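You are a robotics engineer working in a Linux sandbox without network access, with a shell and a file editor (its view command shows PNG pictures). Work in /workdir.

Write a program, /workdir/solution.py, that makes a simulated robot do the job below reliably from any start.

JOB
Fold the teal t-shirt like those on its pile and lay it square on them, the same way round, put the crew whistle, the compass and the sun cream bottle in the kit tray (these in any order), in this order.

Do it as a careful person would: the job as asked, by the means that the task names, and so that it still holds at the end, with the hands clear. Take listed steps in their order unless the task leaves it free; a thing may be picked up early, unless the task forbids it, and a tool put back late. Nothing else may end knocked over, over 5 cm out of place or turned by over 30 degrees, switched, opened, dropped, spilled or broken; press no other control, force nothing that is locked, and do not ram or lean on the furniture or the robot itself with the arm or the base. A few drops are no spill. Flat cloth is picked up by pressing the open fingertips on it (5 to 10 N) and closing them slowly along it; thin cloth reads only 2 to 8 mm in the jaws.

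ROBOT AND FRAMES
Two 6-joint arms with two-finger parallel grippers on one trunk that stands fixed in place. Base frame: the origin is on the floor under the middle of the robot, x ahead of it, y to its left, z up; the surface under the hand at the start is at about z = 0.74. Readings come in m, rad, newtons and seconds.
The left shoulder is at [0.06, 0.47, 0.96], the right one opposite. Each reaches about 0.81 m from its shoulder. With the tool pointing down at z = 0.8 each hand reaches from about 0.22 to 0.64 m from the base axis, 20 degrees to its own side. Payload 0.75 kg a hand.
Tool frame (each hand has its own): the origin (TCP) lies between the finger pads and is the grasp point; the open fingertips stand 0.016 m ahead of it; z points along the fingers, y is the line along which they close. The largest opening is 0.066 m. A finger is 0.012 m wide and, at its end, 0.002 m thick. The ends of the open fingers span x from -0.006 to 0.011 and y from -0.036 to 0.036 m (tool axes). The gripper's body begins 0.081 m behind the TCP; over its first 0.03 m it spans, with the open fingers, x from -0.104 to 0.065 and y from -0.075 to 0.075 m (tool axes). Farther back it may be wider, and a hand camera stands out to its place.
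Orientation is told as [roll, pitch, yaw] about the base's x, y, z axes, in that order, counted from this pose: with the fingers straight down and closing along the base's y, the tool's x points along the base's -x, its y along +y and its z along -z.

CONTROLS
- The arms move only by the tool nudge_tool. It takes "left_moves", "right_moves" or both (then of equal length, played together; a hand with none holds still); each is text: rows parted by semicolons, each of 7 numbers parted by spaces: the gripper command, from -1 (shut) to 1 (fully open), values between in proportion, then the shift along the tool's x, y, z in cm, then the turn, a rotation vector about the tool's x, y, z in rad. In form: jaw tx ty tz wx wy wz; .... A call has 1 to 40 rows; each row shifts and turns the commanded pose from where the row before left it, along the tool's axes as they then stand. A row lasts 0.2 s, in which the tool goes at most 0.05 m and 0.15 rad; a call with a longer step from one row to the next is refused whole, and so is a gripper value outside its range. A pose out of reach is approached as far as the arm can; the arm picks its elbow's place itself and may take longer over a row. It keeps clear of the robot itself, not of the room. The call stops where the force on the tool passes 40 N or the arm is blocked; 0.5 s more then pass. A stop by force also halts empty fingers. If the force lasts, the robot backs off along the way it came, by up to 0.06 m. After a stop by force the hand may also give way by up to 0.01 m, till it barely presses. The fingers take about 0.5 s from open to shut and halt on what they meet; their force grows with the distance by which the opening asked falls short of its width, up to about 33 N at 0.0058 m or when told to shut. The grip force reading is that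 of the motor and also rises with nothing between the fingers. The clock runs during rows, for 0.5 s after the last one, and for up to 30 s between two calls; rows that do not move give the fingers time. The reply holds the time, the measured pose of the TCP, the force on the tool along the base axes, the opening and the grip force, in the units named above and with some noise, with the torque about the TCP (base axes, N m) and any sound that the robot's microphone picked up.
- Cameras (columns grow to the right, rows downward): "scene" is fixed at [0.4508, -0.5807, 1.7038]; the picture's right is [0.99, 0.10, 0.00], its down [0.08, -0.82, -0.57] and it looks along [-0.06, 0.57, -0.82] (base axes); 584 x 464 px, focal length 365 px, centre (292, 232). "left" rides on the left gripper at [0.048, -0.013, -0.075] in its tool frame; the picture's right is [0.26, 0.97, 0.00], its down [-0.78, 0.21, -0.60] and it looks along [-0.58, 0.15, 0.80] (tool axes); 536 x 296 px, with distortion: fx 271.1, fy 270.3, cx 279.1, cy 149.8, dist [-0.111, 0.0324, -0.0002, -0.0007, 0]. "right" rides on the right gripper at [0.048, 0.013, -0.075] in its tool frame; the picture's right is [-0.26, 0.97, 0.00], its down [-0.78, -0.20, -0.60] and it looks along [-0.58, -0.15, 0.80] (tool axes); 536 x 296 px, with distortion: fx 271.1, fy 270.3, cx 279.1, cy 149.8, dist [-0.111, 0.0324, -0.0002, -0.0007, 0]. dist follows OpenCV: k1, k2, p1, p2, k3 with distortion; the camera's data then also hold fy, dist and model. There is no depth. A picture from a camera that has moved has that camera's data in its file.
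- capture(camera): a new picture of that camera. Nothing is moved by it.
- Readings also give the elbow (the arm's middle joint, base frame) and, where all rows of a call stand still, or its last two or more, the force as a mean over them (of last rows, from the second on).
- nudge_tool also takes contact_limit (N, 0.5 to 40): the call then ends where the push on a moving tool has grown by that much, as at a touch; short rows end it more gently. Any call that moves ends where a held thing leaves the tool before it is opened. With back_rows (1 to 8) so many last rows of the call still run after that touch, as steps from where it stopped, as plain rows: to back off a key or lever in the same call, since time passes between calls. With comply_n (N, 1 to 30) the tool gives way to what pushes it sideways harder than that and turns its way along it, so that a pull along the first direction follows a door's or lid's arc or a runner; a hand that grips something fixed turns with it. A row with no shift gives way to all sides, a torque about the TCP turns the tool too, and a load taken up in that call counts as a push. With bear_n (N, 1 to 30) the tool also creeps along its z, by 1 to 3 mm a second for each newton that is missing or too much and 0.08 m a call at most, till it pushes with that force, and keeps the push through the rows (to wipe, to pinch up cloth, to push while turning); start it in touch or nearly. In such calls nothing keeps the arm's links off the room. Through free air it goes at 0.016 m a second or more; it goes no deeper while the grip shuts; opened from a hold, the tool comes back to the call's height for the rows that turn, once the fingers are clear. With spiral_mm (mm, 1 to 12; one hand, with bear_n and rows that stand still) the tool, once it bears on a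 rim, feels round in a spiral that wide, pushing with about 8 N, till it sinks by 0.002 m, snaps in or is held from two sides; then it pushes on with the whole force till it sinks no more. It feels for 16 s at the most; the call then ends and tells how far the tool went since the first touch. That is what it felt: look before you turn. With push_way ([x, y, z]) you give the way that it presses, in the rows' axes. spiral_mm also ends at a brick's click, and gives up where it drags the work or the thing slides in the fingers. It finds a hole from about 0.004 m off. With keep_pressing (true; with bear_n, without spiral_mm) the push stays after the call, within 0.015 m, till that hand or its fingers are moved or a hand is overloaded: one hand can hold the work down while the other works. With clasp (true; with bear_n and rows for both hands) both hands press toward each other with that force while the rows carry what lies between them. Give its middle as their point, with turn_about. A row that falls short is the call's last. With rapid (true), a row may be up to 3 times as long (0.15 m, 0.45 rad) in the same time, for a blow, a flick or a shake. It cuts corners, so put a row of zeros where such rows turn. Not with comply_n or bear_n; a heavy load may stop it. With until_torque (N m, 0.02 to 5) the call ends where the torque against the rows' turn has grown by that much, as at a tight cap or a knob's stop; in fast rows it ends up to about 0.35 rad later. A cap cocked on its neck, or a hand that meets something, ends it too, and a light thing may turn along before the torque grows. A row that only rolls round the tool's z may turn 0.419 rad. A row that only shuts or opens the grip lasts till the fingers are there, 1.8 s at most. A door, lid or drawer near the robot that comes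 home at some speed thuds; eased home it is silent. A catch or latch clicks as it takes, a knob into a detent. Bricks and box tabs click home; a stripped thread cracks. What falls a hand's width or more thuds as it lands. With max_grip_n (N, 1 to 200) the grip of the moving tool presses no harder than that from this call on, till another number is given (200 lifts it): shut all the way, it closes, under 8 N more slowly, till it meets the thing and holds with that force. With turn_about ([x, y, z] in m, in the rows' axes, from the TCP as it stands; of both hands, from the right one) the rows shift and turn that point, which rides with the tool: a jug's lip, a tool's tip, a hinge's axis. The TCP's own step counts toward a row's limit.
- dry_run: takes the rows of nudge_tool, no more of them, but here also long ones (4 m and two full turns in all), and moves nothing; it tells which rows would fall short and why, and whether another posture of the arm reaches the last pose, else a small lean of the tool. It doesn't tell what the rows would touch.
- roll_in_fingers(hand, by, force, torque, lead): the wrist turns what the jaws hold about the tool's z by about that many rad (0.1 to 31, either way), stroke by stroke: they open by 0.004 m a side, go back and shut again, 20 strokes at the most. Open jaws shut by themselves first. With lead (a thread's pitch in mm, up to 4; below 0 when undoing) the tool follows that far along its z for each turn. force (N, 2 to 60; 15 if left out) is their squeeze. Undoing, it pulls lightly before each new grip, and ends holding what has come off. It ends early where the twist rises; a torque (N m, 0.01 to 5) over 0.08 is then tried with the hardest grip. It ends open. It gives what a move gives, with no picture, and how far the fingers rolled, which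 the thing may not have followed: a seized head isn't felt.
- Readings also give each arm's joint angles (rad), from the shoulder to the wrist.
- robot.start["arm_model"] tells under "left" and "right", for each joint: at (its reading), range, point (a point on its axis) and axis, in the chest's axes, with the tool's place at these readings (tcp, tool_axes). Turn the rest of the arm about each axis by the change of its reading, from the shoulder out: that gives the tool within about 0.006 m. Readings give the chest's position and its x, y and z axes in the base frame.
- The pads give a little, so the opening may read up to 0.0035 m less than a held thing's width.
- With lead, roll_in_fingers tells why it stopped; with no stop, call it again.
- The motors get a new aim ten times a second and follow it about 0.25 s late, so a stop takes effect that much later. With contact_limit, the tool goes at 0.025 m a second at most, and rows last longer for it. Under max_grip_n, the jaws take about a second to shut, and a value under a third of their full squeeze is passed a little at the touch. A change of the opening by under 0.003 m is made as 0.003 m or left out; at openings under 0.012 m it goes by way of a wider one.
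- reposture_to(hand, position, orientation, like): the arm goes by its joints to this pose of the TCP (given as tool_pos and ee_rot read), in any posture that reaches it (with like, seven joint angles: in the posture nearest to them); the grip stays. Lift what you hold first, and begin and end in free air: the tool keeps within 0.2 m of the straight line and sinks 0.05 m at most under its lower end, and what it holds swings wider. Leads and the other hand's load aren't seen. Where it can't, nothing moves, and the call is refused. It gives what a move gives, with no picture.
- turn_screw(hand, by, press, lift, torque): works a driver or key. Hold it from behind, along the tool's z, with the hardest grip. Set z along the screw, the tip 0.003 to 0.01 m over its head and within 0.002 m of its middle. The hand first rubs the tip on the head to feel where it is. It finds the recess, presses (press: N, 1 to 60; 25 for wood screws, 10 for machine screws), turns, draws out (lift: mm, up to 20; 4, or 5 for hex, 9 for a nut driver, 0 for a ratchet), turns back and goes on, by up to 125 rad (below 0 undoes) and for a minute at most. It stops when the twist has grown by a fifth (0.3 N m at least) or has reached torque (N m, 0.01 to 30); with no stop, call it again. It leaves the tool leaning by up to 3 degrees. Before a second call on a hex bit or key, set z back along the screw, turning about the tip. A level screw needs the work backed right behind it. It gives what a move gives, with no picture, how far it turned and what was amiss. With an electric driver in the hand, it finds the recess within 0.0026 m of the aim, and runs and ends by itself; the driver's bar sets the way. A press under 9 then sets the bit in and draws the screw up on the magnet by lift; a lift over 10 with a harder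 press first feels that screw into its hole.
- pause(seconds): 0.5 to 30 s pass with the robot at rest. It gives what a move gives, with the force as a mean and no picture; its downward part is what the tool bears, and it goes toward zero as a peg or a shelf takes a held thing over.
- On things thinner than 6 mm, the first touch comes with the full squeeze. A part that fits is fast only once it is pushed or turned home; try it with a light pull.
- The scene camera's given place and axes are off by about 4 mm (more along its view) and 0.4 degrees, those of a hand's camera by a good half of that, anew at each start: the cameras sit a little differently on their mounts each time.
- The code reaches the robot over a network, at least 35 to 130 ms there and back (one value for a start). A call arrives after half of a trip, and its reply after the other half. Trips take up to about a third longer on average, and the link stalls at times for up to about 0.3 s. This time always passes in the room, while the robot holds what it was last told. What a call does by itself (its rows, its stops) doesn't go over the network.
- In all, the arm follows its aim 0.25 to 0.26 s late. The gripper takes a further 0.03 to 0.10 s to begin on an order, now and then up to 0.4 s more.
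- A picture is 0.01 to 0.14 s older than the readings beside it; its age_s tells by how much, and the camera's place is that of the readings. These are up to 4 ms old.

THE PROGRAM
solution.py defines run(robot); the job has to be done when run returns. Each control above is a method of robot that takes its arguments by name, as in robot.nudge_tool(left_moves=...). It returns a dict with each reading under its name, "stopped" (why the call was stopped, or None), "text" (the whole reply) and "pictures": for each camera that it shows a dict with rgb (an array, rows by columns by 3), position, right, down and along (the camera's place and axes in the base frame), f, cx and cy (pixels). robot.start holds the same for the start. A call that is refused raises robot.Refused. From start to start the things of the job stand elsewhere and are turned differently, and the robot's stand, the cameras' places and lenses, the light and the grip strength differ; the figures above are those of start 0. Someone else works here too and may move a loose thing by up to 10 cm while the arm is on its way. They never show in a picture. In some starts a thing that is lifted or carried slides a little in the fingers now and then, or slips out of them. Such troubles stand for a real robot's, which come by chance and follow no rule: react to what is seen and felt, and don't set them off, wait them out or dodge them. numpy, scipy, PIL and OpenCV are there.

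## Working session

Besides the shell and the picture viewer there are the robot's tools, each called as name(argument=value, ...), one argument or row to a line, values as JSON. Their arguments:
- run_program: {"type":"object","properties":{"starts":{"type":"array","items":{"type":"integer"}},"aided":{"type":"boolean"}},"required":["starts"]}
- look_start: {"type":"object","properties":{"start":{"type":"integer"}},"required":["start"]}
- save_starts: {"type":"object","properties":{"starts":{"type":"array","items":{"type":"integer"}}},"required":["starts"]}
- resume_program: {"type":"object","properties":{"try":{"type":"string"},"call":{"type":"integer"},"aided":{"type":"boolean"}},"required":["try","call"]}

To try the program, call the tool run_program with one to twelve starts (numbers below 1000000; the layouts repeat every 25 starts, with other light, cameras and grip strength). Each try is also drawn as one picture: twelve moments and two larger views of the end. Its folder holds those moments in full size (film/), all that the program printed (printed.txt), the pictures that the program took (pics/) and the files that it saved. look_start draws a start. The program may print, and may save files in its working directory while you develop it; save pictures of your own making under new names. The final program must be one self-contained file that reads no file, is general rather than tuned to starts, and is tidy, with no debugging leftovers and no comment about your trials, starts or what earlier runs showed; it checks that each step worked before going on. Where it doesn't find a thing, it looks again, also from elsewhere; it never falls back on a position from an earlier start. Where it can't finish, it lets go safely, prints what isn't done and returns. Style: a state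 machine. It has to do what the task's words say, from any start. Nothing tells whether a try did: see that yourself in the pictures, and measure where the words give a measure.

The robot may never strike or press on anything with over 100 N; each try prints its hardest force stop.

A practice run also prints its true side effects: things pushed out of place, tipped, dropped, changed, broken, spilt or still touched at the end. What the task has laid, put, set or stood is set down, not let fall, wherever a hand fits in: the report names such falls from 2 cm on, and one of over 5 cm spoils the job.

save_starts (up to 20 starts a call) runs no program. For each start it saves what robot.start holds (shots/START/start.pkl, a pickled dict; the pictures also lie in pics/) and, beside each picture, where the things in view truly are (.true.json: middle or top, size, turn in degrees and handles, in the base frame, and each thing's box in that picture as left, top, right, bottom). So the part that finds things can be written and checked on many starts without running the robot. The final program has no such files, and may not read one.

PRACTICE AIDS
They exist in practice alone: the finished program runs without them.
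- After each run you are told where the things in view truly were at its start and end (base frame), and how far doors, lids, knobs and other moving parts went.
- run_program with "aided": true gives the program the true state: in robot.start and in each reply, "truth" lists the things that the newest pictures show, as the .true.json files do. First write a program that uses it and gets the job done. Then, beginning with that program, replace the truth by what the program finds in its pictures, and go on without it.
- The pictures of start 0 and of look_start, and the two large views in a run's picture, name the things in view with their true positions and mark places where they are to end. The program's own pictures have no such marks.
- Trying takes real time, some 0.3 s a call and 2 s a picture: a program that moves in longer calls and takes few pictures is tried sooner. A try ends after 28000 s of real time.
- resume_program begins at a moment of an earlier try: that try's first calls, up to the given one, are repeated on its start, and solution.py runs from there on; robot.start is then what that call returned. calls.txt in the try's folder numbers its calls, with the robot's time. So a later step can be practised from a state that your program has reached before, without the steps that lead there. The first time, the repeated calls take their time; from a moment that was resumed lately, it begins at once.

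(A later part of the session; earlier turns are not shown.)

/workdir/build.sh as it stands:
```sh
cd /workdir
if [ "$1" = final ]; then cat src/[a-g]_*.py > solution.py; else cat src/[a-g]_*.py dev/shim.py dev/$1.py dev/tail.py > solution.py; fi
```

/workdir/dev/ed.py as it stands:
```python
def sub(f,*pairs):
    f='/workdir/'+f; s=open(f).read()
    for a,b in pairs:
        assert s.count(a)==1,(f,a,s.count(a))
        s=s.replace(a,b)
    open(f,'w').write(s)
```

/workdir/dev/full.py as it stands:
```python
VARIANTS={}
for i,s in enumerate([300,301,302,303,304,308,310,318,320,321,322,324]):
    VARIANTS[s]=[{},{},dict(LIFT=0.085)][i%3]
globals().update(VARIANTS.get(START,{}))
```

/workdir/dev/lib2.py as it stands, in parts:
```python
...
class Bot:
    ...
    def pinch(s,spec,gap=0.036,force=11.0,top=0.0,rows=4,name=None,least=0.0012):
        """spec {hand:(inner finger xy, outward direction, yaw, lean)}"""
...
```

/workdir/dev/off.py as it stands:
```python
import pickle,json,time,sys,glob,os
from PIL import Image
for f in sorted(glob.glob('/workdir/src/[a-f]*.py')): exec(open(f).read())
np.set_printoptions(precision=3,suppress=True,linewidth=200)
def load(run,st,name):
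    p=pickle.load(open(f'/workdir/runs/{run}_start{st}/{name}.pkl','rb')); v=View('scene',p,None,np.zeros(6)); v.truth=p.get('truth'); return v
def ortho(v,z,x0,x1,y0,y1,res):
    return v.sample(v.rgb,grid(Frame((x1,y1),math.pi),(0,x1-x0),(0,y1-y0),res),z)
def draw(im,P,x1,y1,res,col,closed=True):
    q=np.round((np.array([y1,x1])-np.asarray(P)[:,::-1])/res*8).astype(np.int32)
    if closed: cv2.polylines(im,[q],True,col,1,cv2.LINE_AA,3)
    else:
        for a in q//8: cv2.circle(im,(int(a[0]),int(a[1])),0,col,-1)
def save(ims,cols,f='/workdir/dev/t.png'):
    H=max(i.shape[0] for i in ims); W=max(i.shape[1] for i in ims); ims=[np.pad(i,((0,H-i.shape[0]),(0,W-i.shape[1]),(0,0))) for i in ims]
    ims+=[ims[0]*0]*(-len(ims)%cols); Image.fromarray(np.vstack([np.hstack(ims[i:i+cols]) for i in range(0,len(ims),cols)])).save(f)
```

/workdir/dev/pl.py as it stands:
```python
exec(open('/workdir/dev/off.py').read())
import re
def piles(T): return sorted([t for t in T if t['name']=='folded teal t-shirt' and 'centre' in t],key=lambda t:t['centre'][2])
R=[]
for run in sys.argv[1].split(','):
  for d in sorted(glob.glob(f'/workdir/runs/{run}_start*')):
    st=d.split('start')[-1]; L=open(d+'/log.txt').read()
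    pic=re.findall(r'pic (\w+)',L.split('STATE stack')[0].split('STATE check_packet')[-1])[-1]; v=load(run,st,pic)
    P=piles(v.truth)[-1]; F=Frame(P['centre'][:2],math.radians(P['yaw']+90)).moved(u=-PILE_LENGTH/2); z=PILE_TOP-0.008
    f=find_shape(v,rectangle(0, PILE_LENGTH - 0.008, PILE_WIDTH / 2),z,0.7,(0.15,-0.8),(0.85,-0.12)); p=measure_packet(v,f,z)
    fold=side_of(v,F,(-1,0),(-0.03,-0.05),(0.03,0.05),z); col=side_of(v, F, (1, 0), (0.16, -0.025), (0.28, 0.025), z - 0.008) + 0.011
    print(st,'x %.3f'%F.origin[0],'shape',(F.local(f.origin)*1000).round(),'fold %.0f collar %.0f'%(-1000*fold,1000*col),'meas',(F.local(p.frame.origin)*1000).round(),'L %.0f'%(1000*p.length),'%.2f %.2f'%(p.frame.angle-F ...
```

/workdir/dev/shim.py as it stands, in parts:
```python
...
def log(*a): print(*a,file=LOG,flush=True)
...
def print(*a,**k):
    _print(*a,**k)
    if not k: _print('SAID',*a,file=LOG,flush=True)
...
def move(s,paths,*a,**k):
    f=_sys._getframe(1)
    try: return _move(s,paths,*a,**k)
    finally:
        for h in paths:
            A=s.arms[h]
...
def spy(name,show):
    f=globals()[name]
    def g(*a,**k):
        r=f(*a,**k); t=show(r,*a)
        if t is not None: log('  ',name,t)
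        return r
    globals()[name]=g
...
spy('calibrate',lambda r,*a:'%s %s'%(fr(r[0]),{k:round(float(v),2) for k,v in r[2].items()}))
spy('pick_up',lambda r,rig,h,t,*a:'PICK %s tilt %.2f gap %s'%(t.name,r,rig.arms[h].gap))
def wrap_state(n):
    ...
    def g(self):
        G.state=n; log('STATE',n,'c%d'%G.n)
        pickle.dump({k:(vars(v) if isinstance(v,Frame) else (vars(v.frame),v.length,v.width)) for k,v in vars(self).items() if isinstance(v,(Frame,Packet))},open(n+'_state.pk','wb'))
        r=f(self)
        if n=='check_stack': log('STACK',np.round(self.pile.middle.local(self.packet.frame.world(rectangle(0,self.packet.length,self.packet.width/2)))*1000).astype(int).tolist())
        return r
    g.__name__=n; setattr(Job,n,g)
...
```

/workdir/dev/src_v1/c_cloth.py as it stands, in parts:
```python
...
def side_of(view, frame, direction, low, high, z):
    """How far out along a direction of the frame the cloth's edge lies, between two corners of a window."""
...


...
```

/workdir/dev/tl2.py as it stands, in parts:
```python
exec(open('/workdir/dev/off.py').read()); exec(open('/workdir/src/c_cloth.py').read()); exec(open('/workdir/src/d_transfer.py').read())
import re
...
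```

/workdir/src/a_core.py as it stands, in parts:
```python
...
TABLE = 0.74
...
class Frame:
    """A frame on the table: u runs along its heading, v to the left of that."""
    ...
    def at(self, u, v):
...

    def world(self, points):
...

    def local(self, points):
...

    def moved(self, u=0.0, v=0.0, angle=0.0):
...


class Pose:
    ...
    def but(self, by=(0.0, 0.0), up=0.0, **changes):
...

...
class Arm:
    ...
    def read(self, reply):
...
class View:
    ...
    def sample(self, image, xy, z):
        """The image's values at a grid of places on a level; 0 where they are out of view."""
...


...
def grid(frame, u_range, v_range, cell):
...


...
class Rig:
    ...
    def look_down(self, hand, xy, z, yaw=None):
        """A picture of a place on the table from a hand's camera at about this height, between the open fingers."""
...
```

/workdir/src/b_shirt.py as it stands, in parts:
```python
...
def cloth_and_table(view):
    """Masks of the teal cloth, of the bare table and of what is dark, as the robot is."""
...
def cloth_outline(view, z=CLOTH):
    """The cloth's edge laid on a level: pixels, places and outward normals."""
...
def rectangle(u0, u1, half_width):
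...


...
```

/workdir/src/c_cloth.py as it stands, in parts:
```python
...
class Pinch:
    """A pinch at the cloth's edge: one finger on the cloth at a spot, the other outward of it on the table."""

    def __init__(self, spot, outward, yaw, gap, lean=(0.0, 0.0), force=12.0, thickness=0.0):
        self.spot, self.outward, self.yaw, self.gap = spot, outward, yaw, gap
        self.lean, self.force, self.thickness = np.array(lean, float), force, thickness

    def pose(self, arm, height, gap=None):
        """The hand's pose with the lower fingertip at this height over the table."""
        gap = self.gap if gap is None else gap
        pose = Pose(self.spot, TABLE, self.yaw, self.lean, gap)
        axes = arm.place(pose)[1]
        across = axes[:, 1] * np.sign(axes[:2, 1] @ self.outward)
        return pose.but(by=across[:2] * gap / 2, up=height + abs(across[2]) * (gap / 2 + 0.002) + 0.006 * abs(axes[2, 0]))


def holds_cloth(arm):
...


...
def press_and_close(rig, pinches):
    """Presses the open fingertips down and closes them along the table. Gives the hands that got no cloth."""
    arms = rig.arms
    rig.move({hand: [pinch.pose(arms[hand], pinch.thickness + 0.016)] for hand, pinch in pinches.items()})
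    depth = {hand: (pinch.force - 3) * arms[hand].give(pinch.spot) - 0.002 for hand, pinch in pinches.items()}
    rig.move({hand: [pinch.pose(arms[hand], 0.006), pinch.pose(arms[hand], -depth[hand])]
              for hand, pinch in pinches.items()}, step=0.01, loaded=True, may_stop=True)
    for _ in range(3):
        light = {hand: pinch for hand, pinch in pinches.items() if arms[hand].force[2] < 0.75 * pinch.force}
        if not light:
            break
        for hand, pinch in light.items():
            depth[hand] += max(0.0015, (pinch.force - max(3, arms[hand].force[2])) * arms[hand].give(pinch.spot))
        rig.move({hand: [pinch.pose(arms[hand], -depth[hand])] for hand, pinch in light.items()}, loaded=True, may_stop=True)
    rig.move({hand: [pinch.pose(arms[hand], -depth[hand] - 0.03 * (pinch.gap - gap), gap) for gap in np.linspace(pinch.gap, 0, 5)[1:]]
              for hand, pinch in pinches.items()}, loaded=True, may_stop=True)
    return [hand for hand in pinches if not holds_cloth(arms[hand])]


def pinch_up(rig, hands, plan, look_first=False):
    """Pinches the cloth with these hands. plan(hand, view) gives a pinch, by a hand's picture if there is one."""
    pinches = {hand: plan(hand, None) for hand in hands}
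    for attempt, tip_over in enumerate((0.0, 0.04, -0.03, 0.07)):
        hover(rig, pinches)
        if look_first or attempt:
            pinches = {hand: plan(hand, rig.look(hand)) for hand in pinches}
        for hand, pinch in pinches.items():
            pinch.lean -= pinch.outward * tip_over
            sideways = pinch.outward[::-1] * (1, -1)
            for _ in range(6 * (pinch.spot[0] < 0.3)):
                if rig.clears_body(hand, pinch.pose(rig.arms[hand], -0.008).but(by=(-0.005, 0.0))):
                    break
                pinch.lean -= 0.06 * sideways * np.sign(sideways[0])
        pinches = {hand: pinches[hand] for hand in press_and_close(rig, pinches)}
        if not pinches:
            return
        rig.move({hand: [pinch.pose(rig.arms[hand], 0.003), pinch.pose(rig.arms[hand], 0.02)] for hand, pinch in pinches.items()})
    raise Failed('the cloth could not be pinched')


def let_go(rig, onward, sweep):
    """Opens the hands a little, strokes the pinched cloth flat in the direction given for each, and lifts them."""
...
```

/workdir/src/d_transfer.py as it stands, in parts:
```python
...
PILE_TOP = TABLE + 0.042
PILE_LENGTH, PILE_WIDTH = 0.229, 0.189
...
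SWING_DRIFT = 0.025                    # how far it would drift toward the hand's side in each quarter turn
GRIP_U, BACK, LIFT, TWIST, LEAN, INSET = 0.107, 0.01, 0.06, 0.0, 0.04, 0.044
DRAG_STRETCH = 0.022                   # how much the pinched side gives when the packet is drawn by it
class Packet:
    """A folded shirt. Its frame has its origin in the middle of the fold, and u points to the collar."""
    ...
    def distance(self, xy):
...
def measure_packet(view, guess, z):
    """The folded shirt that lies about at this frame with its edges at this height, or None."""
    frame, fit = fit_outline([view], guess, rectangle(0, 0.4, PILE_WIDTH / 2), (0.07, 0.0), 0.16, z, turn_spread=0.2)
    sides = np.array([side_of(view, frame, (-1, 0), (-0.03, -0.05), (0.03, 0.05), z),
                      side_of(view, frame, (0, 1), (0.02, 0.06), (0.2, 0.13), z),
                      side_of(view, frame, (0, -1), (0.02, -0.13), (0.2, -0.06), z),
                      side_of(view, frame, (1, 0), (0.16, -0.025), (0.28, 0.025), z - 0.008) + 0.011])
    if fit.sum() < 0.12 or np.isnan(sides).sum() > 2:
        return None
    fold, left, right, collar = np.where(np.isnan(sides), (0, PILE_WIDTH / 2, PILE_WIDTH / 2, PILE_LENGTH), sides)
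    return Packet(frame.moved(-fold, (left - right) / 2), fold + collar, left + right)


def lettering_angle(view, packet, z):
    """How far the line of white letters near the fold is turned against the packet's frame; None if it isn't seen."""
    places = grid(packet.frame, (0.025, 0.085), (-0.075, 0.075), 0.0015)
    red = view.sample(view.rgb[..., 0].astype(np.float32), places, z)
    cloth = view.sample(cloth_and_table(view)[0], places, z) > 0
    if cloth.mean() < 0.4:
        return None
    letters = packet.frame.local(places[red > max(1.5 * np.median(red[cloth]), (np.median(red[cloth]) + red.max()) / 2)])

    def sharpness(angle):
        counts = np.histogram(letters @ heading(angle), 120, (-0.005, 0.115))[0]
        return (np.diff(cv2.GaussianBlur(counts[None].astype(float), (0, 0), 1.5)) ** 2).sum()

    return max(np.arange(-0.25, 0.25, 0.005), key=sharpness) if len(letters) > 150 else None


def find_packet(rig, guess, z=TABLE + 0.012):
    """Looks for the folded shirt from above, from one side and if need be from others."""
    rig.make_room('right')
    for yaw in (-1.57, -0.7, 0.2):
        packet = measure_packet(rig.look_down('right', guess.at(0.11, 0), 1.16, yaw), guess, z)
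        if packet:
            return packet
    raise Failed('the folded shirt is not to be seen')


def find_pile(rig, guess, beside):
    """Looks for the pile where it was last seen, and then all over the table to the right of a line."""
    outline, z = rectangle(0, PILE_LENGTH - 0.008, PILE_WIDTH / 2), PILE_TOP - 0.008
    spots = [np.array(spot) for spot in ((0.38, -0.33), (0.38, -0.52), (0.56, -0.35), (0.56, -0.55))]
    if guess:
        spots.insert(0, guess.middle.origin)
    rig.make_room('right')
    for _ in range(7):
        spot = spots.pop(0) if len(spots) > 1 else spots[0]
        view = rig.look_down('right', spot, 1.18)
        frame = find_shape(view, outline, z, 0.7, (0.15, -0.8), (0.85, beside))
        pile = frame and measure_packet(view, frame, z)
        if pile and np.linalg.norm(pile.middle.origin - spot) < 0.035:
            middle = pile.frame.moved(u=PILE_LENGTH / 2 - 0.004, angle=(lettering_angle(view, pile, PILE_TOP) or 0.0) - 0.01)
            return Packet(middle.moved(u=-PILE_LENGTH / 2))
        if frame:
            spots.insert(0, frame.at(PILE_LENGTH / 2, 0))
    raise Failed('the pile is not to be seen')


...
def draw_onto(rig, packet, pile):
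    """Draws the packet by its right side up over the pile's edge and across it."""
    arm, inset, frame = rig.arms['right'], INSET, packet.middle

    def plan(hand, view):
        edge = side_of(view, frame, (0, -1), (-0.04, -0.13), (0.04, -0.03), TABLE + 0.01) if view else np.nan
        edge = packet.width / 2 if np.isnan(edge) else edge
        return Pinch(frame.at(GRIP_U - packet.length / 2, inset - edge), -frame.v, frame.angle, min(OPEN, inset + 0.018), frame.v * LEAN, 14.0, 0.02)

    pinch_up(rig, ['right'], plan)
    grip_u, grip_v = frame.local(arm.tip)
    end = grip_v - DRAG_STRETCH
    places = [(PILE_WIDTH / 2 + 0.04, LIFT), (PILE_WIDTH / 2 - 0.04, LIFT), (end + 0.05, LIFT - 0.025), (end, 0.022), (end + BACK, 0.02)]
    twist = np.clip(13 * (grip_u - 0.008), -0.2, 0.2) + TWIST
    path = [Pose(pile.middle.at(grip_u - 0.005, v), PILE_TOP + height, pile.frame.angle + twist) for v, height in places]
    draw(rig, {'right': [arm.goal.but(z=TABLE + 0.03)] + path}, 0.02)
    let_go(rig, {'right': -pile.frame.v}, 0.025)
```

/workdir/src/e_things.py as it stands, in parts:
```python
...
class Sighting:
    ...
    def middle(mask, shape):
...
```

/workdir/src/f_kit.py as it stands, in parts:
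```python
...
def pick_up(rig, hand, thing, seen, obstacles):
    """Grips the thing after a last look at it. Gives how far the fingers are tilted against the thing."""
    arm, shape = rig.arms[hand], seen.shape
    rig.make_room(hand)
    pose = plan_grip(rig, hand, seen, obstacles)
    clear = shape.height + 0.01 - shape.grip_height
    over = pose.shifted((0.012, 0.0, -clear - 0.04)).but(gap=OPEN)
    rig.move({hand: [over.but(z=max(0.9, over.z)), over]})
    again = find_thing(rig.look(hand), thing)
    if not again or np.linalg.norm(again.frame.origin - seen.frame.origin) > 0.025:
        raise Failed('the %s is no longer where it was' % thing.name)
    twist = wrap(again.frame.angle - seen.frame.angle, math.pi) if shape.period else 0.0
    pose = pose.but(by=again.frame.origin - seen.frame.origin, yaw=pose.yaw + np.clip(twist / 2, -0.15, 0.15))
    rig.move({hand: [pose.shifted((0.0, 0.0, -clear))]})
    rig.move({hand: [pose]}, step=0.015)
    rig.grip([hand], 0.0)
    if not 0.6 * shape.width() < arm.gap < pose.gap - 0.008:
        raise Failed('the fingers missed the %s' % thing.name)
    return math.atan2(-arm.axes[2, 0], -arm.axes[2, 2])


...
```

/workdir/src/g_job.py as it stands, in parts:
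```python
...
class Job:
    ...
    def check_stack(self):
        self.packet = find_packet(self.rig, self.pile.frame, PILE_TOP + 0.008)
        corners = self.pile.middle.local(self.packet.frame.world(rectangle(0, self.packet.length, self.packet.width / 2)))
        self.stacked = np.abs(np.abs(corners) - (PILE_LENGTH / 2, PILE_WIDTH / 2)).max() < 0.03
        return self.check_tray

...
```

```bash
cd /workdir; python - <<'E'
import sys; sys.path.insert(0,'dev')
from ed import sub
sub('src/d_transfer.py',
 ("0.107, 0.01, 0.06, 0.0, 0.04, 0.044","0.107, 0.01, 0.075, 0.0, 0.13, 0.044"),
 ("frame.v * LEAN, 14.0, 0.02)","frame.v * LEAN,\n                     11.5, 0.02, least=0.005)"),
 ("""                      side_of(view, frame, (0, -1), (0.02, -0.13), (0.2, -0.06), z),
                      side_of(view, frame, (1, 0), (0.16, -0.025), (0.28, 0.025), z - 0.008) + 0.011])
    if fit.sum() < 0.12 or np.isnan(sides).sum() > 2:
        return None
    fold, left, right, collar = np.where(np.isnan(sides), (0, PILE_WIDTH / 2, PILE_WIDTH / 2, PILE_LENGTH), sides)
""","""                      side_of(view, frame, (1, 0), (0.16, -0.025), (0.28, 0.025), z - 0.008) + 0.011,
                      side_of(view, frame, (0, -1), (0.02, -0.13), (0.2, -0.06), z)])
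    sides = np.where(np.isnan(sides), (PILE_LENGTH - 0.008, PILE_WIDTH) * 2 - np.roll(sides, 2), sides)
    if fit.sum() < 0.12 or np.isnan(sides).any():
        return None
    fold, left, collar, right = sides
"""),
 ("pile.frame.moved(u=PILE_LENGTH / 2 - 0.004, angle=","pile.middle.moved(angle="),
 ("def find_packet(rig, guess, z=TABLE + 0.012):","def find_packet(rig, guess):"),
 ("1.16, yaw), guess, z)","1.16, yaw), guess, TABLE + 0.012)"),
 ("""    let_go(rig, {'right': -pile.frame.v}, 0.025)
""","""    let_go(rig, {'right': -pile.frame.v}, 0.025)


def lie_on_pile(view, pile):
    \"\"\"How far the cloth reaches beyond the pile's edges, and how far the top lettering is turned (None if not seen).\"\"\"
    beyond = np.array([pile.distance(place) for place in cloth_outline(view, PILE_TOP)[1]] + [0.0] * 10)
    return np.sort(beyond[beyond < 0.2])[-10], lettering_angle(view, pile, PILE_TOP + 0.02)
"""))
sub('src/c_cloth.py',
 ('''    """A pinch at the cloth's edge: one finger on the cloth at a spot, the other outward of it on the table."""
''','''    """A pinch at the cloth's edge: one finger on the cloth at a spot, the other outward of it on the table.

    The fingers have got all the layers that they should if they stay the least gap apart.
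    """
'''),
 ("force=12.0, thickness=0.0):","force=12.0, thickness=0.0, least=0.0):"),
 ("self.lean, self.force, self.thickness = np.array(lean, float), force, thickness","self.lean, self.force, self.thickness, self.least = np.array(lean, float), force, thickness, least"),
 ("return [hand for hand in pinches if not holds_cloth(arms[hand])]","return [hand for hand, pinch in pinches.items() if not holds_cloth(arms[hand]) or arms[hand].gap < pinch.least]"),
 ("            pinch.lean -= pinch.outward * tip_over\n","            pinch.lean -= pinch.outward * tip_over\n            pinch.least *= attempt < 2\n"))
sub('src/f_kit.py',
 ("""    rig.move({hand: [pose]}, step=0.015)
""","""    rig.move({hand: [pose]}, step=0.015)
    if arm.force[2] > 8:
        rig.move({hand: [pose.but(z=arm.tip[2] + 0.004)]})
"""))
sub('src/g_job.py',
 ("""        self.packet = find_packet(self.rig, self.pile.frame, PILE_TOP + 0.008)
        corners = self.pile.middle.local(self.packet.frame.world(rectangle(0, self.packet.length, self.packet.width / 2)))
        self.stacked = np.abs(np.abs(corners) - (PILE_LENGTH / 2, PILE_WIDTH / 2)).max() < 0.03
""","""        overhang, askew = lie_on_pile(self.rig.look_down('right', self.pile.middle.origin, 1.18), self.pile)
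        self.stacked = overhang < 0.03 and askew is not None and abs(askew) < 0.22
"""))
sub('dev/shim.py',
 ("""        if n=='check_stack': log('STACK',np.round(self.pile.middle.local(self.packet.frame.world(rectangle(0,self.packet.length,self.packet.width/2)))*1000).astype(int).tolist())
""",""),
 ("spy('pick_up'","spy('lie_on_pile',lambda r,*a:'STACK %s'%(r,))\nspy('pick_up'"))
E
cat > dev/lp.py <<'E'
exec(open('/workdir/dev/off.py').read())
for run in sys.argv[1].split(','):
  for d in sorted(glob.glob(f'/workdir/runs/{run}_start*')):
    st=d.split('start')[-1]
    if not os.path.exists(d+'/check_stack_r0.pkl'): continue
    S=pickle.load(open(d+'/check_stack_state.pk','rb'))['pile']; pile=Packet(Frame(S[0]['origin'],S[0]['angle'])); o,a=lie_on_pile(load(run,st,'check_stack_r0'),pile)
    print(st,'%.0f'%(1000*o),a and round(a,2),end=' | ')
E
python dev/lp.py 032,034,035,036,037; python dev/pl.py 034 | tail -3
```

```text
205 9 -0.03 | 206 8 0.03 | 207 8 0.06 | 209 20 -0.04 | 211 16 -0.01 | 212 7 0.04 | 213 13 0.13 | 214 26 None | 215 14 -0.03 | 216 5 0.07 | 217 13 None | 219 15 -0.07 | 300 63 0.11 | 301 13 0.09 | 302 16 0.0 | 303 11 0.01 | 304 9 0.0 | 308 28 0.25 | 310 12 0.1 | 318 11 -0.04 | 320 8 0.0 | 322 14 0.08 | 324 31 0.17 | 324 17 -0.04 | 308 15 0.05 | 300 26 -0.09 | 321 x 0.178 shape [-9. -6.] fold nan collar 222 meas [ 1. -6.] L 221 0.03 0.00
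322 x 0.303 shape [-4.  3.] fold -4 collar 218 meas [-3.  6.] L 221 -0.05 -0.01
324 x 0.263 shape [  7. -15.] fold 5 collar 226 meas [5. 0.] L 221 -0.01 0.01
```

```bash
cd /workdir; cat > dev/lp2.py <<'E'
exec(open('/workdir/dev/off.py').read())
ims=[]
for run,st in [('032',214),('032',217),('032',213),('034',310),('037',300),('034',301)]:
    d=f'/workdir/runs/{run}_start{st}'
    S=pickle.load(open(d+'/check_stack_state.pk','rb'))['pile']; pile=Packet(Frame(S[0]['origin'],S[0]['angle'])); v=load(run,st,'check_stack_r0')
    im=v.sample(v.rgb,grid(pile.middle.moved(angle=math.pi),(-0.16,0.16),(-0.16,0.16),0.001),PILE_TOP+0.02)[:320,:320].copy()
    cv2.rectangle(im,(160-75,160+114-85),(160+75,160+114-25),(255,0,0)); cv2.rectangle(im,(160-94,160-114),(160+94,160+114),(255,0,255)); ims.append(im)
    places = grid(pile.frame, (0.025, 0.085), (-0.075, 0.075), 0.0015); red = v.sample(v.rgb[..., 0].astype(np.float32), places, PILE_TOP+0.02); cloth = v.sample(cloth_and_table(v)[0], places, PILE_TOP+0.02) > 0
    print(st,cloth.mean(),np.median(red[cloth]),red.max(),(red>(np.median(red[cloth]) + red.max()) / 2).sum())
save(ims,3)
E
python dev/lp2.py
```

```text
214 0.94925 61.054688 219.09375 99
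217 0.992 66.40625 146.85156 24
213 0.78275 58.41992 213.33594 483
310 0.7725 70.49609 252.5 516
300 0.8195 42.625 183.0 457
301 0.74625 59.77539 224.07812 525
```

View /workdir/dev/t.png

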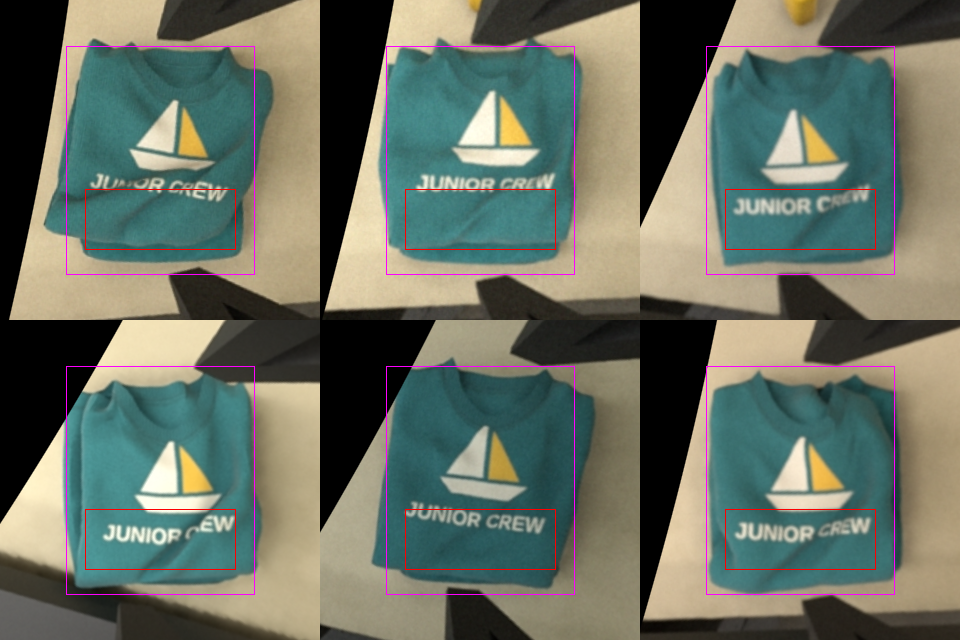

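```bash
cd /workdir; python - <<'E'
import sys; sys.path.insert(0,'dev')
from ed import sub
sub('src/d_transfer.py',
 ("lettering_angle(view, pile, PILE_TOP + 0.02)","lettering_angle(view, pile.frame.moved(u=0.025), PILE_TOP + 0.02)"),
 ("def lettering_angle(view, packet, z):","def lettering_angle(view, frame, z):"),
 ("is turned against the packet's frame;","is turned against a packet's frame;"),
 ("grid(packet.frame, (0.025, 0.085)","grid(frame, (0.025, 0.085)"),
 ("letters = packet.frame.local(","letters = frame.local("),
 ("lettering_angle(view, pile, PILE_TOP)","lettering_angle(view, pile.frame, PILE_TOP)"))
sub('src/g_job.py',("self.pile.middle.origin, 1.18)","self.pile.middle.at(0, 0.04), 1.2)"))
sub('dev/pl.py',("lettering_angle(v,p,","lettering_angle(v,p.frame,"))
E
python dev/lp.py 032,034,035,036,037; echo > dev/full.py; bash build.sh full; timeout 500 python dev/fake2.py 21 | tail -3
```

```text
205 9 0.0 | 206 8 0.0 | 207 8 0.02 | 209 20 -0.06 | 211 16 -0.03 | 212 7 0.01 | 213 13 0.05 | 214 26 0.0 | 215 14 -0.05 | 216 5 0.04 | 217 13 0.01 | 219 15 -0.09 | 300 63 0.18 | 301 13 0.04 | 302 16 -0.0 | 303 11 0.0 | 304 9 0.02 | 308 28 0.25 | 310 12 -0.0 | 318 11 -0.06 | 320 8 0.01 | 322 14 -0.0 | 324 31 0.19 | 324 17 -0.03 | 308 15 0.02 | 300 26 -0.11 |   set sun cream bottle [-0.036  0.001] z 0.039
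Not done: the t-shirt is not folded square onto its pile
time 260 calls 159
```

run_program(
  starts=[400,405,406,407,408,409,411,412,414,421,423,424],
  aided=true,
)

```text
start 400: the program ran to its end; ended at 260 s after 148 calls; force stops 0; side effects: none; picture: runs/038_start400/film.png
truly, at the start (base frame, m): teal t-shirt middle [0.461, 0.05, 0.742], its own corners (two of the hem, then the upper outer ends) [[0.229, -0.117, 0.742], [0.23, 0.216, 0.742], [0.576, 0.302, 0.743], [0.576, -0.203, 0.743]], the middle of its top edge [0.664, 0.05, 0.742], 100% lying open; crew whistle middle [0.371, 0.589, 0.75], turned -113.0 degrees; kit tray top [0.376, 0.354, 0.744], turned -97.0 degrees; compass middle [0.272, 0.612, 0.749], turned 41.0 degrees; sun cream bottle middle [0.575, -0.424, 0.783], turned 8.0 degrees; kit tray middle [0.376, 0.354, 0.757], turned -97.0 degrees; folded teal t-shirt middle [0.389, -0.347, 0.771], turned -77.0 degrees; folded teal t-shirt middle [0.387, -0.338, 0.75], turned -79.0 degrees
truly, at the end (base frame, m): teal t-shirt middle [0.381, -0.354, 0.794], its own corners (two of the hem, then the upper outer ends) [[0.452, -0.31, 0.791], [0.465, -0.363, 0.791], [0.407, -0.314, 0.79], [0.42, -0.395, 0.795]], the middle of its top edge [0.489, -0.321, 0.783], 27% lying open; crew whistle middle [0.393, 0.315, 0.754], turned 175.0 degrees; kit tray top [0.375, 0.356, 0.744], turned -96.0 degrees; compass middle [0.397, 0.381, 0.753], turned 126.0 degrees; sun cream bottle middle [0.337, 0.357, 0.787], turned -3.0 degrees; folded teal t-shirt middle [0.388, -0.347, 0.771], turned -77.0 degrees; kit tray middle [0.375, 0.356, 0.757], turned -96.0 degrees; folded teal t-shirt middle [0.387, -0.338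, 0.75], turned -79.0 degrees
The job is done.

start 405: the program ran to its end; ended at 281 s after 154 calls; force stops 0; side effects: none; picture: runs/038_start405/film.png
truly, at the start (base frame, m): teal t-shirt middle [0.461, 0.05, 0.742], its own corners (two of the hem, then the upper outer ends) [[0.23, -0.117, 0.742], [0.23, 0.216, 0.742], [0.576, 0.302, 0.743], [0.576, -0.202, 0.743]], the middle of its top edge [0.664, 0.05, 0.742], 100% lying open; crew whistle middle [0.578, 0.362, 0.75], turned -48.0 degrees; kit tray top [0.316, 0.346, 0.744], turned -89.0 degrees; compass middle [0.392, 0.502, 0.749], turned 116.0 degrees; sun cream bottle middle [0.645, -0.343, 0.783], turned -10.0 degrees; kit tray middle [0.316, 0.346, 0.757], turned -89.0 degrees; folded teal t-shirt middle [0.357, -0.295, 0.771], turned -99.0 degrees; folded teal t-shirt middle [0.355, -0.296, 0.75], turned -101.0 degrees
truly, at the end (base frame, m): teal t-shirt middle [0.344, -0.296, 0.795], its own corners (two of the hem, then the upper outer ends) [[0.434, -0.284, 0.794], [0.417, -0.329, 0.79], [0.396, -0.309, 0.786], [0.36, -0.306, 0.797]], the middle of its top edge [0.451, -0.302, 0.783], 26% lying open; crew whistle middle [0.343, 0.308, 0.754], turned -2.0 degrees; kit tray top [0.316, 0.346, 0.744], turned -89.0 degrees; compass middle [0.334, 0.372, 0.753], turned 26.0 degrees; sun cream bottle middle [0.278, 0.346, 0.787], turned 0.0 degrees; kit tray middle [0.316, 0.346, 0.757], turned -89.0 degrees; folded teal t-shirt middle [0.357, -0.295, 0.771], turned -99.0 degrees; folded teal t-shirt middle [0.355, -0.296, 0.75], turned -101.0 degrees
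The job is done.

start 406: the program ran to its end; ended at 277 s after 161 calls; force stops 0; side effects: none; picture: runs/038_start406/film.png
truly, at the start (base frame, m): teal t-shirt middle [0.461, 0.05, 0.742], its own corners (two of the hem, then the upper outer ends) [[0.229, -0.117, 0.742], [0.23, 0.216, 0.742], [0.576, 0.302, 0.743], [0.576, -0.203, 0.743]], the middle of its top edge [0.664, 0.05, 0.742], 100% lying open; crew whistle middle [0.445, 0.542, 0.75], turned -91.0 degrees; kit tray top [0.394, 0.361, 0.744], turned -84.0 degrees; compass middle [0.28, 0.527, 0.749], turned -58.0 degrees; sun cream bottle middle [0.636, -0.304, 0.783], turned -4.0 degrees; kit tray middle [0.394, 0.361, 0.757], turned -84.0 degrees; folded teal t-shirt middle [0.357, -0.309, 0.771], turned -97.0 degrees; folded teal t-shirt middle [0.355, -0.312, 0.75], turned -99.0 degrees
truly, at the end (base frame, m): teal t-shirt middle [0.347, -0.311, 0.796], its own corners (two of the hem, then the upper outer ends) [[0.435, -0.283, 0.792], [0.424, -0.337, 0.793], [0.401, -0.289, 0.791], [0.372, -0.34, 0.796]], the middle of its top edge [0.449, -0.329, 0.783], 27% lying open; crew whistle middle [0.423, 0.319, 0.754], turned -173.0 degrees; kit tray top [0.395, 0.358, 0.744], turned -85.0 degrees; compass middle [0.42, 0.383, 0.753], turned -142.0 degrees; sun cream bottle middle [0.366, 0.349, 0.787], turned 8.0 degrees; kit tray middle [0.395, 0.358, 0.757], turned -85.0 degrees; folded teal t-shirt middle [0.357, -0.309, 0.771], turned -97.0 degrees; folded teal t-shirt middle [0.355, -0.312, 0.75], turned -99.0 degrees
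The job is done.

start 407: the program ran to its end; ended at 278 s after 153 calls; force stops 0; side effects: none; picture: runs/038_start407/film.png
truly, at the start (base frame, m): teal t-shirt middle [0.461, 0.05, 0.742], its own corners (two of the hem, then the upper outer ends) [[0.23, -0.117, 0.742], [0.23, 0.216, 0.742], [0.576, 0.302, 0.743], [0.576, -0.202, 0.743]], the middle of its top edge [0.664, 0.05, 0.742], 100% lying open; crew whistle middle [0.576, 0.355, 0.75], turned -175.0 degrees; kit tray top [0.316, 0.361, 0.744], turned -91.0 degrees; compass middle [0.41, 0.532, 0.749], turned 24.0 degrees; sun cream bottle middle [0.609, -0.261, 0.783], turned -82.0 degrees; kit tray middle [0.316, 0.361, 0.757], turned -91.0 degrees; folded teal t-shirt middle [0.353, -0.32, 0.771], turned -83.0 degrees; folded teal t-shirt middle [0.353, -0.313, 0.75], turned -86.0 degrees
truly, at the end (base frame, m): teal t-shirt middle [0.345, -0.323, 0.794], its own corners (two of the hem, then the upper outer ends) [[0.416, -0.297, 0.791], [0.414, -0.355, 0.79], [0.396, -0.331, 0.787], [0.366, -0.291, 0.791]], the middle of its top edge [0.461, -0.311, 0.783], 30% lying open; crew whistle middle [0.341, 0.328, 0.754], turned 179.0 degrees; kit tray top [0.316, 0.361, 0.744], turned -91.0 degrees; compass middle [0.335, 0.392, 0.753], turned -66.0 degrees; sun cream bottle middle [0.279, 0.367, 0.787], turned 1.0 degrees; kit tray middle [0.316, 0.361, 0.757], turned -91.0 degrees; folded teal t-shirt middle [0.353, -0.32, 0.771], turned -83.0 degrees; folded teal t-shirt middle [0.353, -0.313, 0.75], turned -86.0 degrees
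The job is done.

start 408: the program ran to its end; ended at 265 s after 152 calls; force stops 0; side effects: none; picture: runs/038_start408/film.png
truly, at the start (base frame, m): teal t-shirt middle [0.461, 0.05, 0.742], its own corners (two of the hem, then the upper outer ends) [[0.23, -0.117, 0.742], [0.23, 0.216, 0.742], [0.576, 0.302, 0.743], [0.576, -0.202, 0.743]], the middle of its top edge [0.664, 0.05, 0.742], 100% lying open; crew whistle middle [0.321, 0.481, 0.75], turned -80.0 degrees; kit tray top [0.388, 0.345, 0.744], turned -89.0 degrees; compass middle [0.257, 0.536, 0.749], turned 58.0 degrees; sun cream bottle middle [0.593, -0.311, 0.783], turned 176.0 degrees; kit tray middle [0.388, 0.345, 0.757], turned -89.0 degrees; folded teal t-shirt middle [0.401, -0.34, 0.771], turned -100.0 degrees; folded teal t-shirt middle [0.399, -0.341, 0.75], turned -103.0 degrees
truly, at the end (base frame, m): teal t-shirt middle [0.393, -0.334, 0.794], its own corners (two of the hem, then the upper outer ends) [[0.482, -0.326, 0.792], [0.47, -0.373, 0.792], [0.42, -0.352, 0.789], [0.411, -0.376, 0.798]], the middle of its top edge [0.502, -0.364, 0.783], 29% lying open; crew whistle middle [0.418, 0.317, 0.754], turned 4.0 degrees; kit tray top [0.387, 0.351, 0.744], turned -88.0 degrees; compass middle [0.41, 0.376, 0.753], turned -27.0 degrees; sun cream bottle middle [0.351, 0.346, 0.787], turned -176.0 degrees; folded teal t-shirt middle [0.401, -0.34, 0.771], turned -100.0 degrees; kit tray middle [0.387, 0.351, 0.757], turned -88.0 degrees
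The job is done.

start 409: the program ran to its end; ended at 277 s after 154 calls; force stops 0; side effects: none; picture: runs/038_start409/film.png
truly, at the start (base frame, m): teal t-shirt middle [0.461, 0.05, 0.742], its own corners (two of the hem, then the upper outer ends) [[0.23, -0.117, 0.742], [0.23, 0.216, 0.742], [0.576, 0.302, 0.743], [0.576, -0.202, 0.743]], the middle of its top edge [0.664, 0.05, 0.742], 100% lying open; crew whistle middle [0.267, 0.516, 0.75], turned -11.0 degrees; kit tray top [0.363, 0.368, 0.744], turned -123.0 degrees; compass middle [0.332, 0.638, 0.749], turned 39.0 degrees; sun cream bottle middle [0.577, -0.354, 0.783], turned 83.0 degrees; kit tray middle [0.363, 0.368, 0.757], turned -123.0 degrees; folded teal t-shirt middle [0.352, -0.295, 0.771], turned -100.0 degrees; folded teal t-shirt middle [0.35, -0.296, 0.75], turned -103.0 degrees
truly, at the end (base frame, m): teal t-shirt middle [0.339, -0.293, 0.795], its own corners (two of the hem, then the upper outer ends) [[0.433, -0.29, 0.792], [0.423, -0.337, 0.791], [0.363, -0.266, 0.792], [0.352, -0.301, 0.791]], the middle of its top edge [0.446, -0.314, 0.784], 26% lying open; crew whistle middle [0.374, 0.322, 0.754], turned -29.0 degrees; kit tray top [0.363, 0.368, 0.744], turned -123.0 degrees; compass middle [0.401, 0.378, 0.753], turned 94.0 degrees; sun cream bottle middle [0.332, 0.387, 0.787], turned -35.0 degrees; kit tray middle [0.363, 0.368, 0.757], turned -123.0 degrees; folded teal t-shirt middle [0.352, -0.295, 0.771], turned -100.0 degrees; folded teal t-shirt middle [0.35, -0.296, 0.75], turned -103.0 degrees
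The job is done.

start 411: the program ran to its end; ended at 271 s after 152 calls; force stops 0; side effects: none; picture: runs/038_start411/film.png
truly, at the start (base frame, m): teal t-shirt middle [0.461, 0.05, 0.742], its own corners (two of the hem, then the upper outer ends) [[0.229, -0.117, 0.742], [0.23, 0.216, 0.742], [0.576, 0.302, 0.743], [0.576, -0.203, 0.743]], the middle of its top edge [0.664, 0.05, 0.742], 100% lying open; crew whistle middle [0.504, 0.405, 0.75], turned -114.0 degrees; kit tray top [0.307, 0.371, 0.744], turned -94.0 degrees; compass middle [0.401, 0.532, 0.749], turned -59.0 degrees; sun cream bottle middle [0.62, -0.298, 0.783], turned 171.0 degrees; kit tray middle [0.307, 0.371, 0.757], turned -94.0 degrees; folded teal t-shirt middle [0.387, -0.32, 0.771], turned -92.0 degrees; folded teal t-shirt middle [0.385, -0.319, 0.75], turned -95.0 degrees
truly, at the end (base frame, m): teal t-shirt middle [0.376, -0.318, 0.795], its own corners (two of the hem, then the upper outer ends) [[0.459, -0.292, 0.791], [0.454, -0.354, 0.789], [0.415, -0.304, 0.788], [0.399, -0.355, 0.795]], the middle of its top edge [0.488, -0.323, 0.783], 27% lying open; crew whistle middle [0.333, 0.332, 0.754], turned 174.0 degrees; kit tray top [0.307, 0.371, 0.744], turned -94.0 degrees; compass middle [0.33, 0.4, 0.753], turned 29.0 degrees; sun cream bottle middle [0.272, 0.37, 0.787], turned 178.0 degrees; kit tray middle [0.307, 0.371, 0.757], turned -94.0 degrees; folded teal t-shirt middle [0.387, -0.32, 0.771], turned -92.0 degrees; folded teal t-shirt middle [0.385, -0.319, 0.75], turned -95.0 degrees
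The job is done.

start 412: the program ran to its end; ended at 268 s after 153 calls; force stops 0; side effects: none; picture: runs/038_start412/film.png
truly, at the start (base frame, m): teal t-shirt middle [0.461, 0.05, 0.742], its own corners (two of the hem, then the upper outer ends) [[0.23, -0.117, 0.742], [0.23, 0.216, 0.742], [0.576, 0.302, 0.743], [0.576, -0.202, 0.743]], the middle of its top edge [0.664, 0.05, 0.742], 100% lying open; crew whistle middle [0.47, 0.49, 0.75], turned 68.0 degrees; kit tray top [0.332, 0.372, 0.744], turned -15.0 degrees; compass middle [0.324, 0.584, 0.749], turned -53.0 degrees; sun cream bottle middle [0.564, -0.266, 0.783], turned -154.0 degrees; kit tray middle [0.332, 0.372, 0.757], turned -15.0 degrees; folded teal t-shirt middle [0.345, -0.293, 0.771], turned -90.0 degrees; folded teal t-shirt middle [0.344, -0.291, 0.75], turned -93.0 degrees
truly, at the end (base frame, m): teal t-shirt middle [0.332, -0.294, 0.795], its own corners (two of the hem, then the upper outer ends) [[0.417, -0.265, 0.792], [0.403, -0.321, 0.79], [0.38, -0.342, 0.791], [0.35, -0.294, 0.786]], the middle of its top edge [0.447, -0.294, 0.783], 28% lying open; crew whistle middle [0.35, 0.332, 0.754], turned -10.0 degrees; kit tray top [0.332, 0.372, 0.744], turned -15.0 degrees; compass middle [0.36, 0.391, 0.753], turned 21.0 degrees; sun cream bottle middle [0.294, 0.381, 0.787], turned 166.0 degrees; kit tray middle [0.332, 0.372, 0.757], turned -15.0 degrees; folded teal t-shirt middle [0.346, -0.296, 0.771], turned -89.0 degrees; folded teal t-shirt middle [0.344, -0.291, 0.75], turned -93.0 degrees
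The job is done.

start 414: the program ran to its end; ended at 270 s after 156 calls; force stops 0; side effects: none; picture: runs/038_start414/film.png
truly, at the start (base frame, m): teal t-shirt middle [0.461, 0.05, 0.742], its own corners (two of the hem, then the upper outer ends) [[0.229, -0.117, 0.742], [0.23, 0.216, 0.742], [0.576, 0.302, 0.743], [0.576, -0.203, 0.743]], the middle of its top edge [0.664, 0.05, 0.742], 100% lying open; crew whistle middle [0.401, 0.584, 0.75], turned 111.0 degrees; kit tray top [0.399, 0.366, 0.744], turned -89.0 degrees; compass middle [0.242, 0.535, 0.749], turned 64.0 degrees; sun cream bottle middle [0.536, -0.416, 0.783], turned -91.0 degrees; kit tray middle [0.399, 0.366, 0.757], turned -89.0 degrees; folded teal t-shirt middle [0.363, -0.288, 0.771], turned -93.0 degrees; folded teal t-shirt middle [0.361, -0.288, 0.75], turned -96.0 degrees
truly, at the end (base frame, m): teal t-shirt middle [0.347, -0.294, 0.795], its own corners (two of the hem, then the upper outer ends) [[0.434, -0.273, 0.791], [0.432, -0.331, 0.79], [0.384, -0.282, 0.788], [0.361, -0.315, 0.791]], the middle of its top edge [0.458, -0.291, 0.783], 27% lying open; crew whistle middle [0.424, 0.334, 0.754], turned 178.0 degrees; kit tray top [0.399, 0.366, 0.744], turned -89.0 degrees; compass middle [0.418, 0.401, 0.753], turned 132.0 degrees; sun cream bottle middle [0.361, 0.37, 0.787], turned 1.0 degrees; kit tray middle [0.399, 0.366, 0.757], turned -89.0 degrees; folded teal t-shirt middle [0.363, -0.295, 0.771], turned -92.0 degrees; folded teal t-shirt middle [0.361, -0.289, 0.75], turned -95.0 degrees
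The job is done.

start 421: the program ran to its end; ended at 267 s after 152 calls; force stops 0; side effects: none; picture: runs/038_start421/film.png
truly, at the start (base frame, m): teal t-shirt middle [0.411, 0.05, 0.742], its own corners (two of the hem, then the upper outer ends) [[0.18, -0.117, 0.742], [0.18, 0.216, 0.742], [0.526, 0.302, 0.743], [0.526, -0.202, 0.743]], the middle of its top edge [0.614, 0.05, 0.742], 100% lying open; crew whistle middle [0.483, 0.526, 0.75], turned 106.0 degrees; kit tray top [0.389, 0.394, 0.744], turned -92.0 degrees; compass middle [0.284, 0.582, 0.749], turned 115.0 degrees; sun cream bottle middle [0.55, -0.385, 0.783], turned -133.0 degrees; kit tray middle [0.389, 0.394, 0.757], turned -92.0 degrees; folded teal t-shirt middle [0.292, -0.297, 0.771], turned -93.0 degrees; folded teal t-shirt middle [0.291, -0.297, 0.75], turned -96.0 degrees
truly, at the end (base frame, m): teal t-shirt middle [0.289, -0.298, 0.795], its own corners (two of the hem, then the upper outer ends) [[0.37, -0.279, 0.796], [0.369, -0.329, 0.79], [0.318, -0.281, 0.788], [0.309, -0.339, 0.798]], the middle of its top edge [0.396, -0.296, 0.785], 27% lying open; crew whistle middle [0.402, 0.352, 0.754], turned 172.0 degrees; kit tray top [0.388, 0.39, 0.744], turned -92.0 degrees; compass middle [0.404, 0.411, 0.753], turned 25.0 degrees; sun cream bottle middle [0.35, 0.386, 0.787], turned 175.0 degrees; kit tray middle [0.388, 0.39, 0.757], turned -92.0 degrees; folded teal t-shirt middle [0.292, -0.298, 0.771], turned -93.0 degrees; folded teal t-shirt middle [0.291, -0.297, 0.75], turned -96.0 degrees
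The job is done.

start 423: the program ran to its end; ended at 266 s after 152 calls; force stops 0; side effects: none; picture: runs/038_start423/film.png
truly, at the start (base frame, m): teal t-shirt middle [0.461, 0.05, 0.742], its own corners (two of the hem, then the upper outer ends) [[0.23, -0.117, 0.742], [0.23, 0.216, 0.742], [0.576, 0.302, 0.743], [0.576, -0.202, 0.743]], the middle of its top edge [0.664, 0.05, 0.742], 100% lying open; crew whistle middle [0.407, 0.545, 0.75], turned 62.0 degrees; kit tray top [0.547, 0.456, 0.744], turned -11.0 degrees; compass middle [0.262, 0.3, 0.749], turned -105.0 degrees; sun cream bottle middle [0.513, -0.271, 0.783], turned -86.0 degrees; kit tray middle [0.547, 0.456, 0.757], turned -11.0 degrees; folded teal t-shirt middle [0.331, -0.296, 0.771], turned -90.0 degrees; folded teal t-shirt middle [0.33, -0.293, 0.75], turned -93.0 degrees
truly, at the end (base frame, m): teal t-shirt middle [0.322, -0.293, 0.794], its own corners (two of the hem, then the upper outer ends) [[0.396, -0.267, 0.79], [0.394, -0.317, 0.79], [0.374, -0.267, 0.792], [0.343, -0.304, 0.793]], the middle of its top edge [0.438, -0.297, 0.783], 29% lying open; crew whistle middle [0.567, 0.413, 0.754], turned -18.0 degrees; kit tray top [0.547, 0.456, 0.744], turned -11.0 degrees; compass middle [0.582, 0.481, 0.753], turned -22.0 degrees; sun cream bottle middle [0.519, 0.462, 0.787], turned -8.0 degrees; folded teal t-shirt middle [0.331, -0.297, 0.771], turned -90.0 degrees; folded teal t-shirt middle [0.33, -0.293, 0.75], turned -93.0 degrees; kit tray middle [0.547, 0.456, 0.757], turned -11.0 degrees
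The job is done.

start 424: the program ran to its end; ended at 265 s after 149 calls; force stops 0; side effects: none; picture: runs/038_start424/film.png
truly, at the start (base frame, m): teal t-shirt middle [0.461, 0.05, 0.742], its own corners (two of the hem, then the upper outer ends) [[0.229, -0.117, 0.742], [0.23, 0.216, 0.742], [0.576, 0.302, 0.743], [0.576, -0.203, 0.743]], the middle of its top edge [0.664, 0.05, 0.742], 100% lying open; crew whistle middle [0.468, 0.525, 0.75], turned 134.0 degrees; kit tray top [0.311, 0.341, 0.744], turned -83.0 degrees; compass middle [0.368, 0.592, 0.749], turned -78.0 degrees; sun cream bottle middle [0.605, -0.25, 0.783], turned -171.0 degrees; kit tray middle [0.311, 0.341, 0.757], turned -83.0 degrees; folded teal t-shirt middle [0.376, -0.319, 0.771], turned -98.0 degrees; folded teal t-shirt middle [0.374, -0.321, 0.75], turned -101.0 degrees
truly, at the end (base frame, m): teal t-shirt middle [0.37, -0.324, 0.794], its own corners (two of the hem, then the upper outer ends) [[0.459, -0.307, 0.791], [0.446, -0.374, 0.792], [0.411, -0.312, 0.786], [0.391, -0.368, 0.796]], the middle of its top edge [0.48, -0.35, 0.783], 29% lying open; crew whistle middle [0.332, 0.309, 0.754], turned -171.0 degrees; kit tray top [0.311, 0.341, 0.744], turned -83.0 degrees; compass middle [0.326, 0.378, 0.753], turned -158.0 degrees; sun cream bottle middle [0.27, 0.34, 0.787], turned -176.0 degrees; kit tray middle [0.311, 0.341, 0.757], turned -83.0 degrees; folded teal t-shirt middle [0.376, -0.319, 0.771], turned -98.0 degrees; folded teal t-shirt middle [0.374, -0.321, 0.75], turned -101.0 degrees
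The job is done.
```

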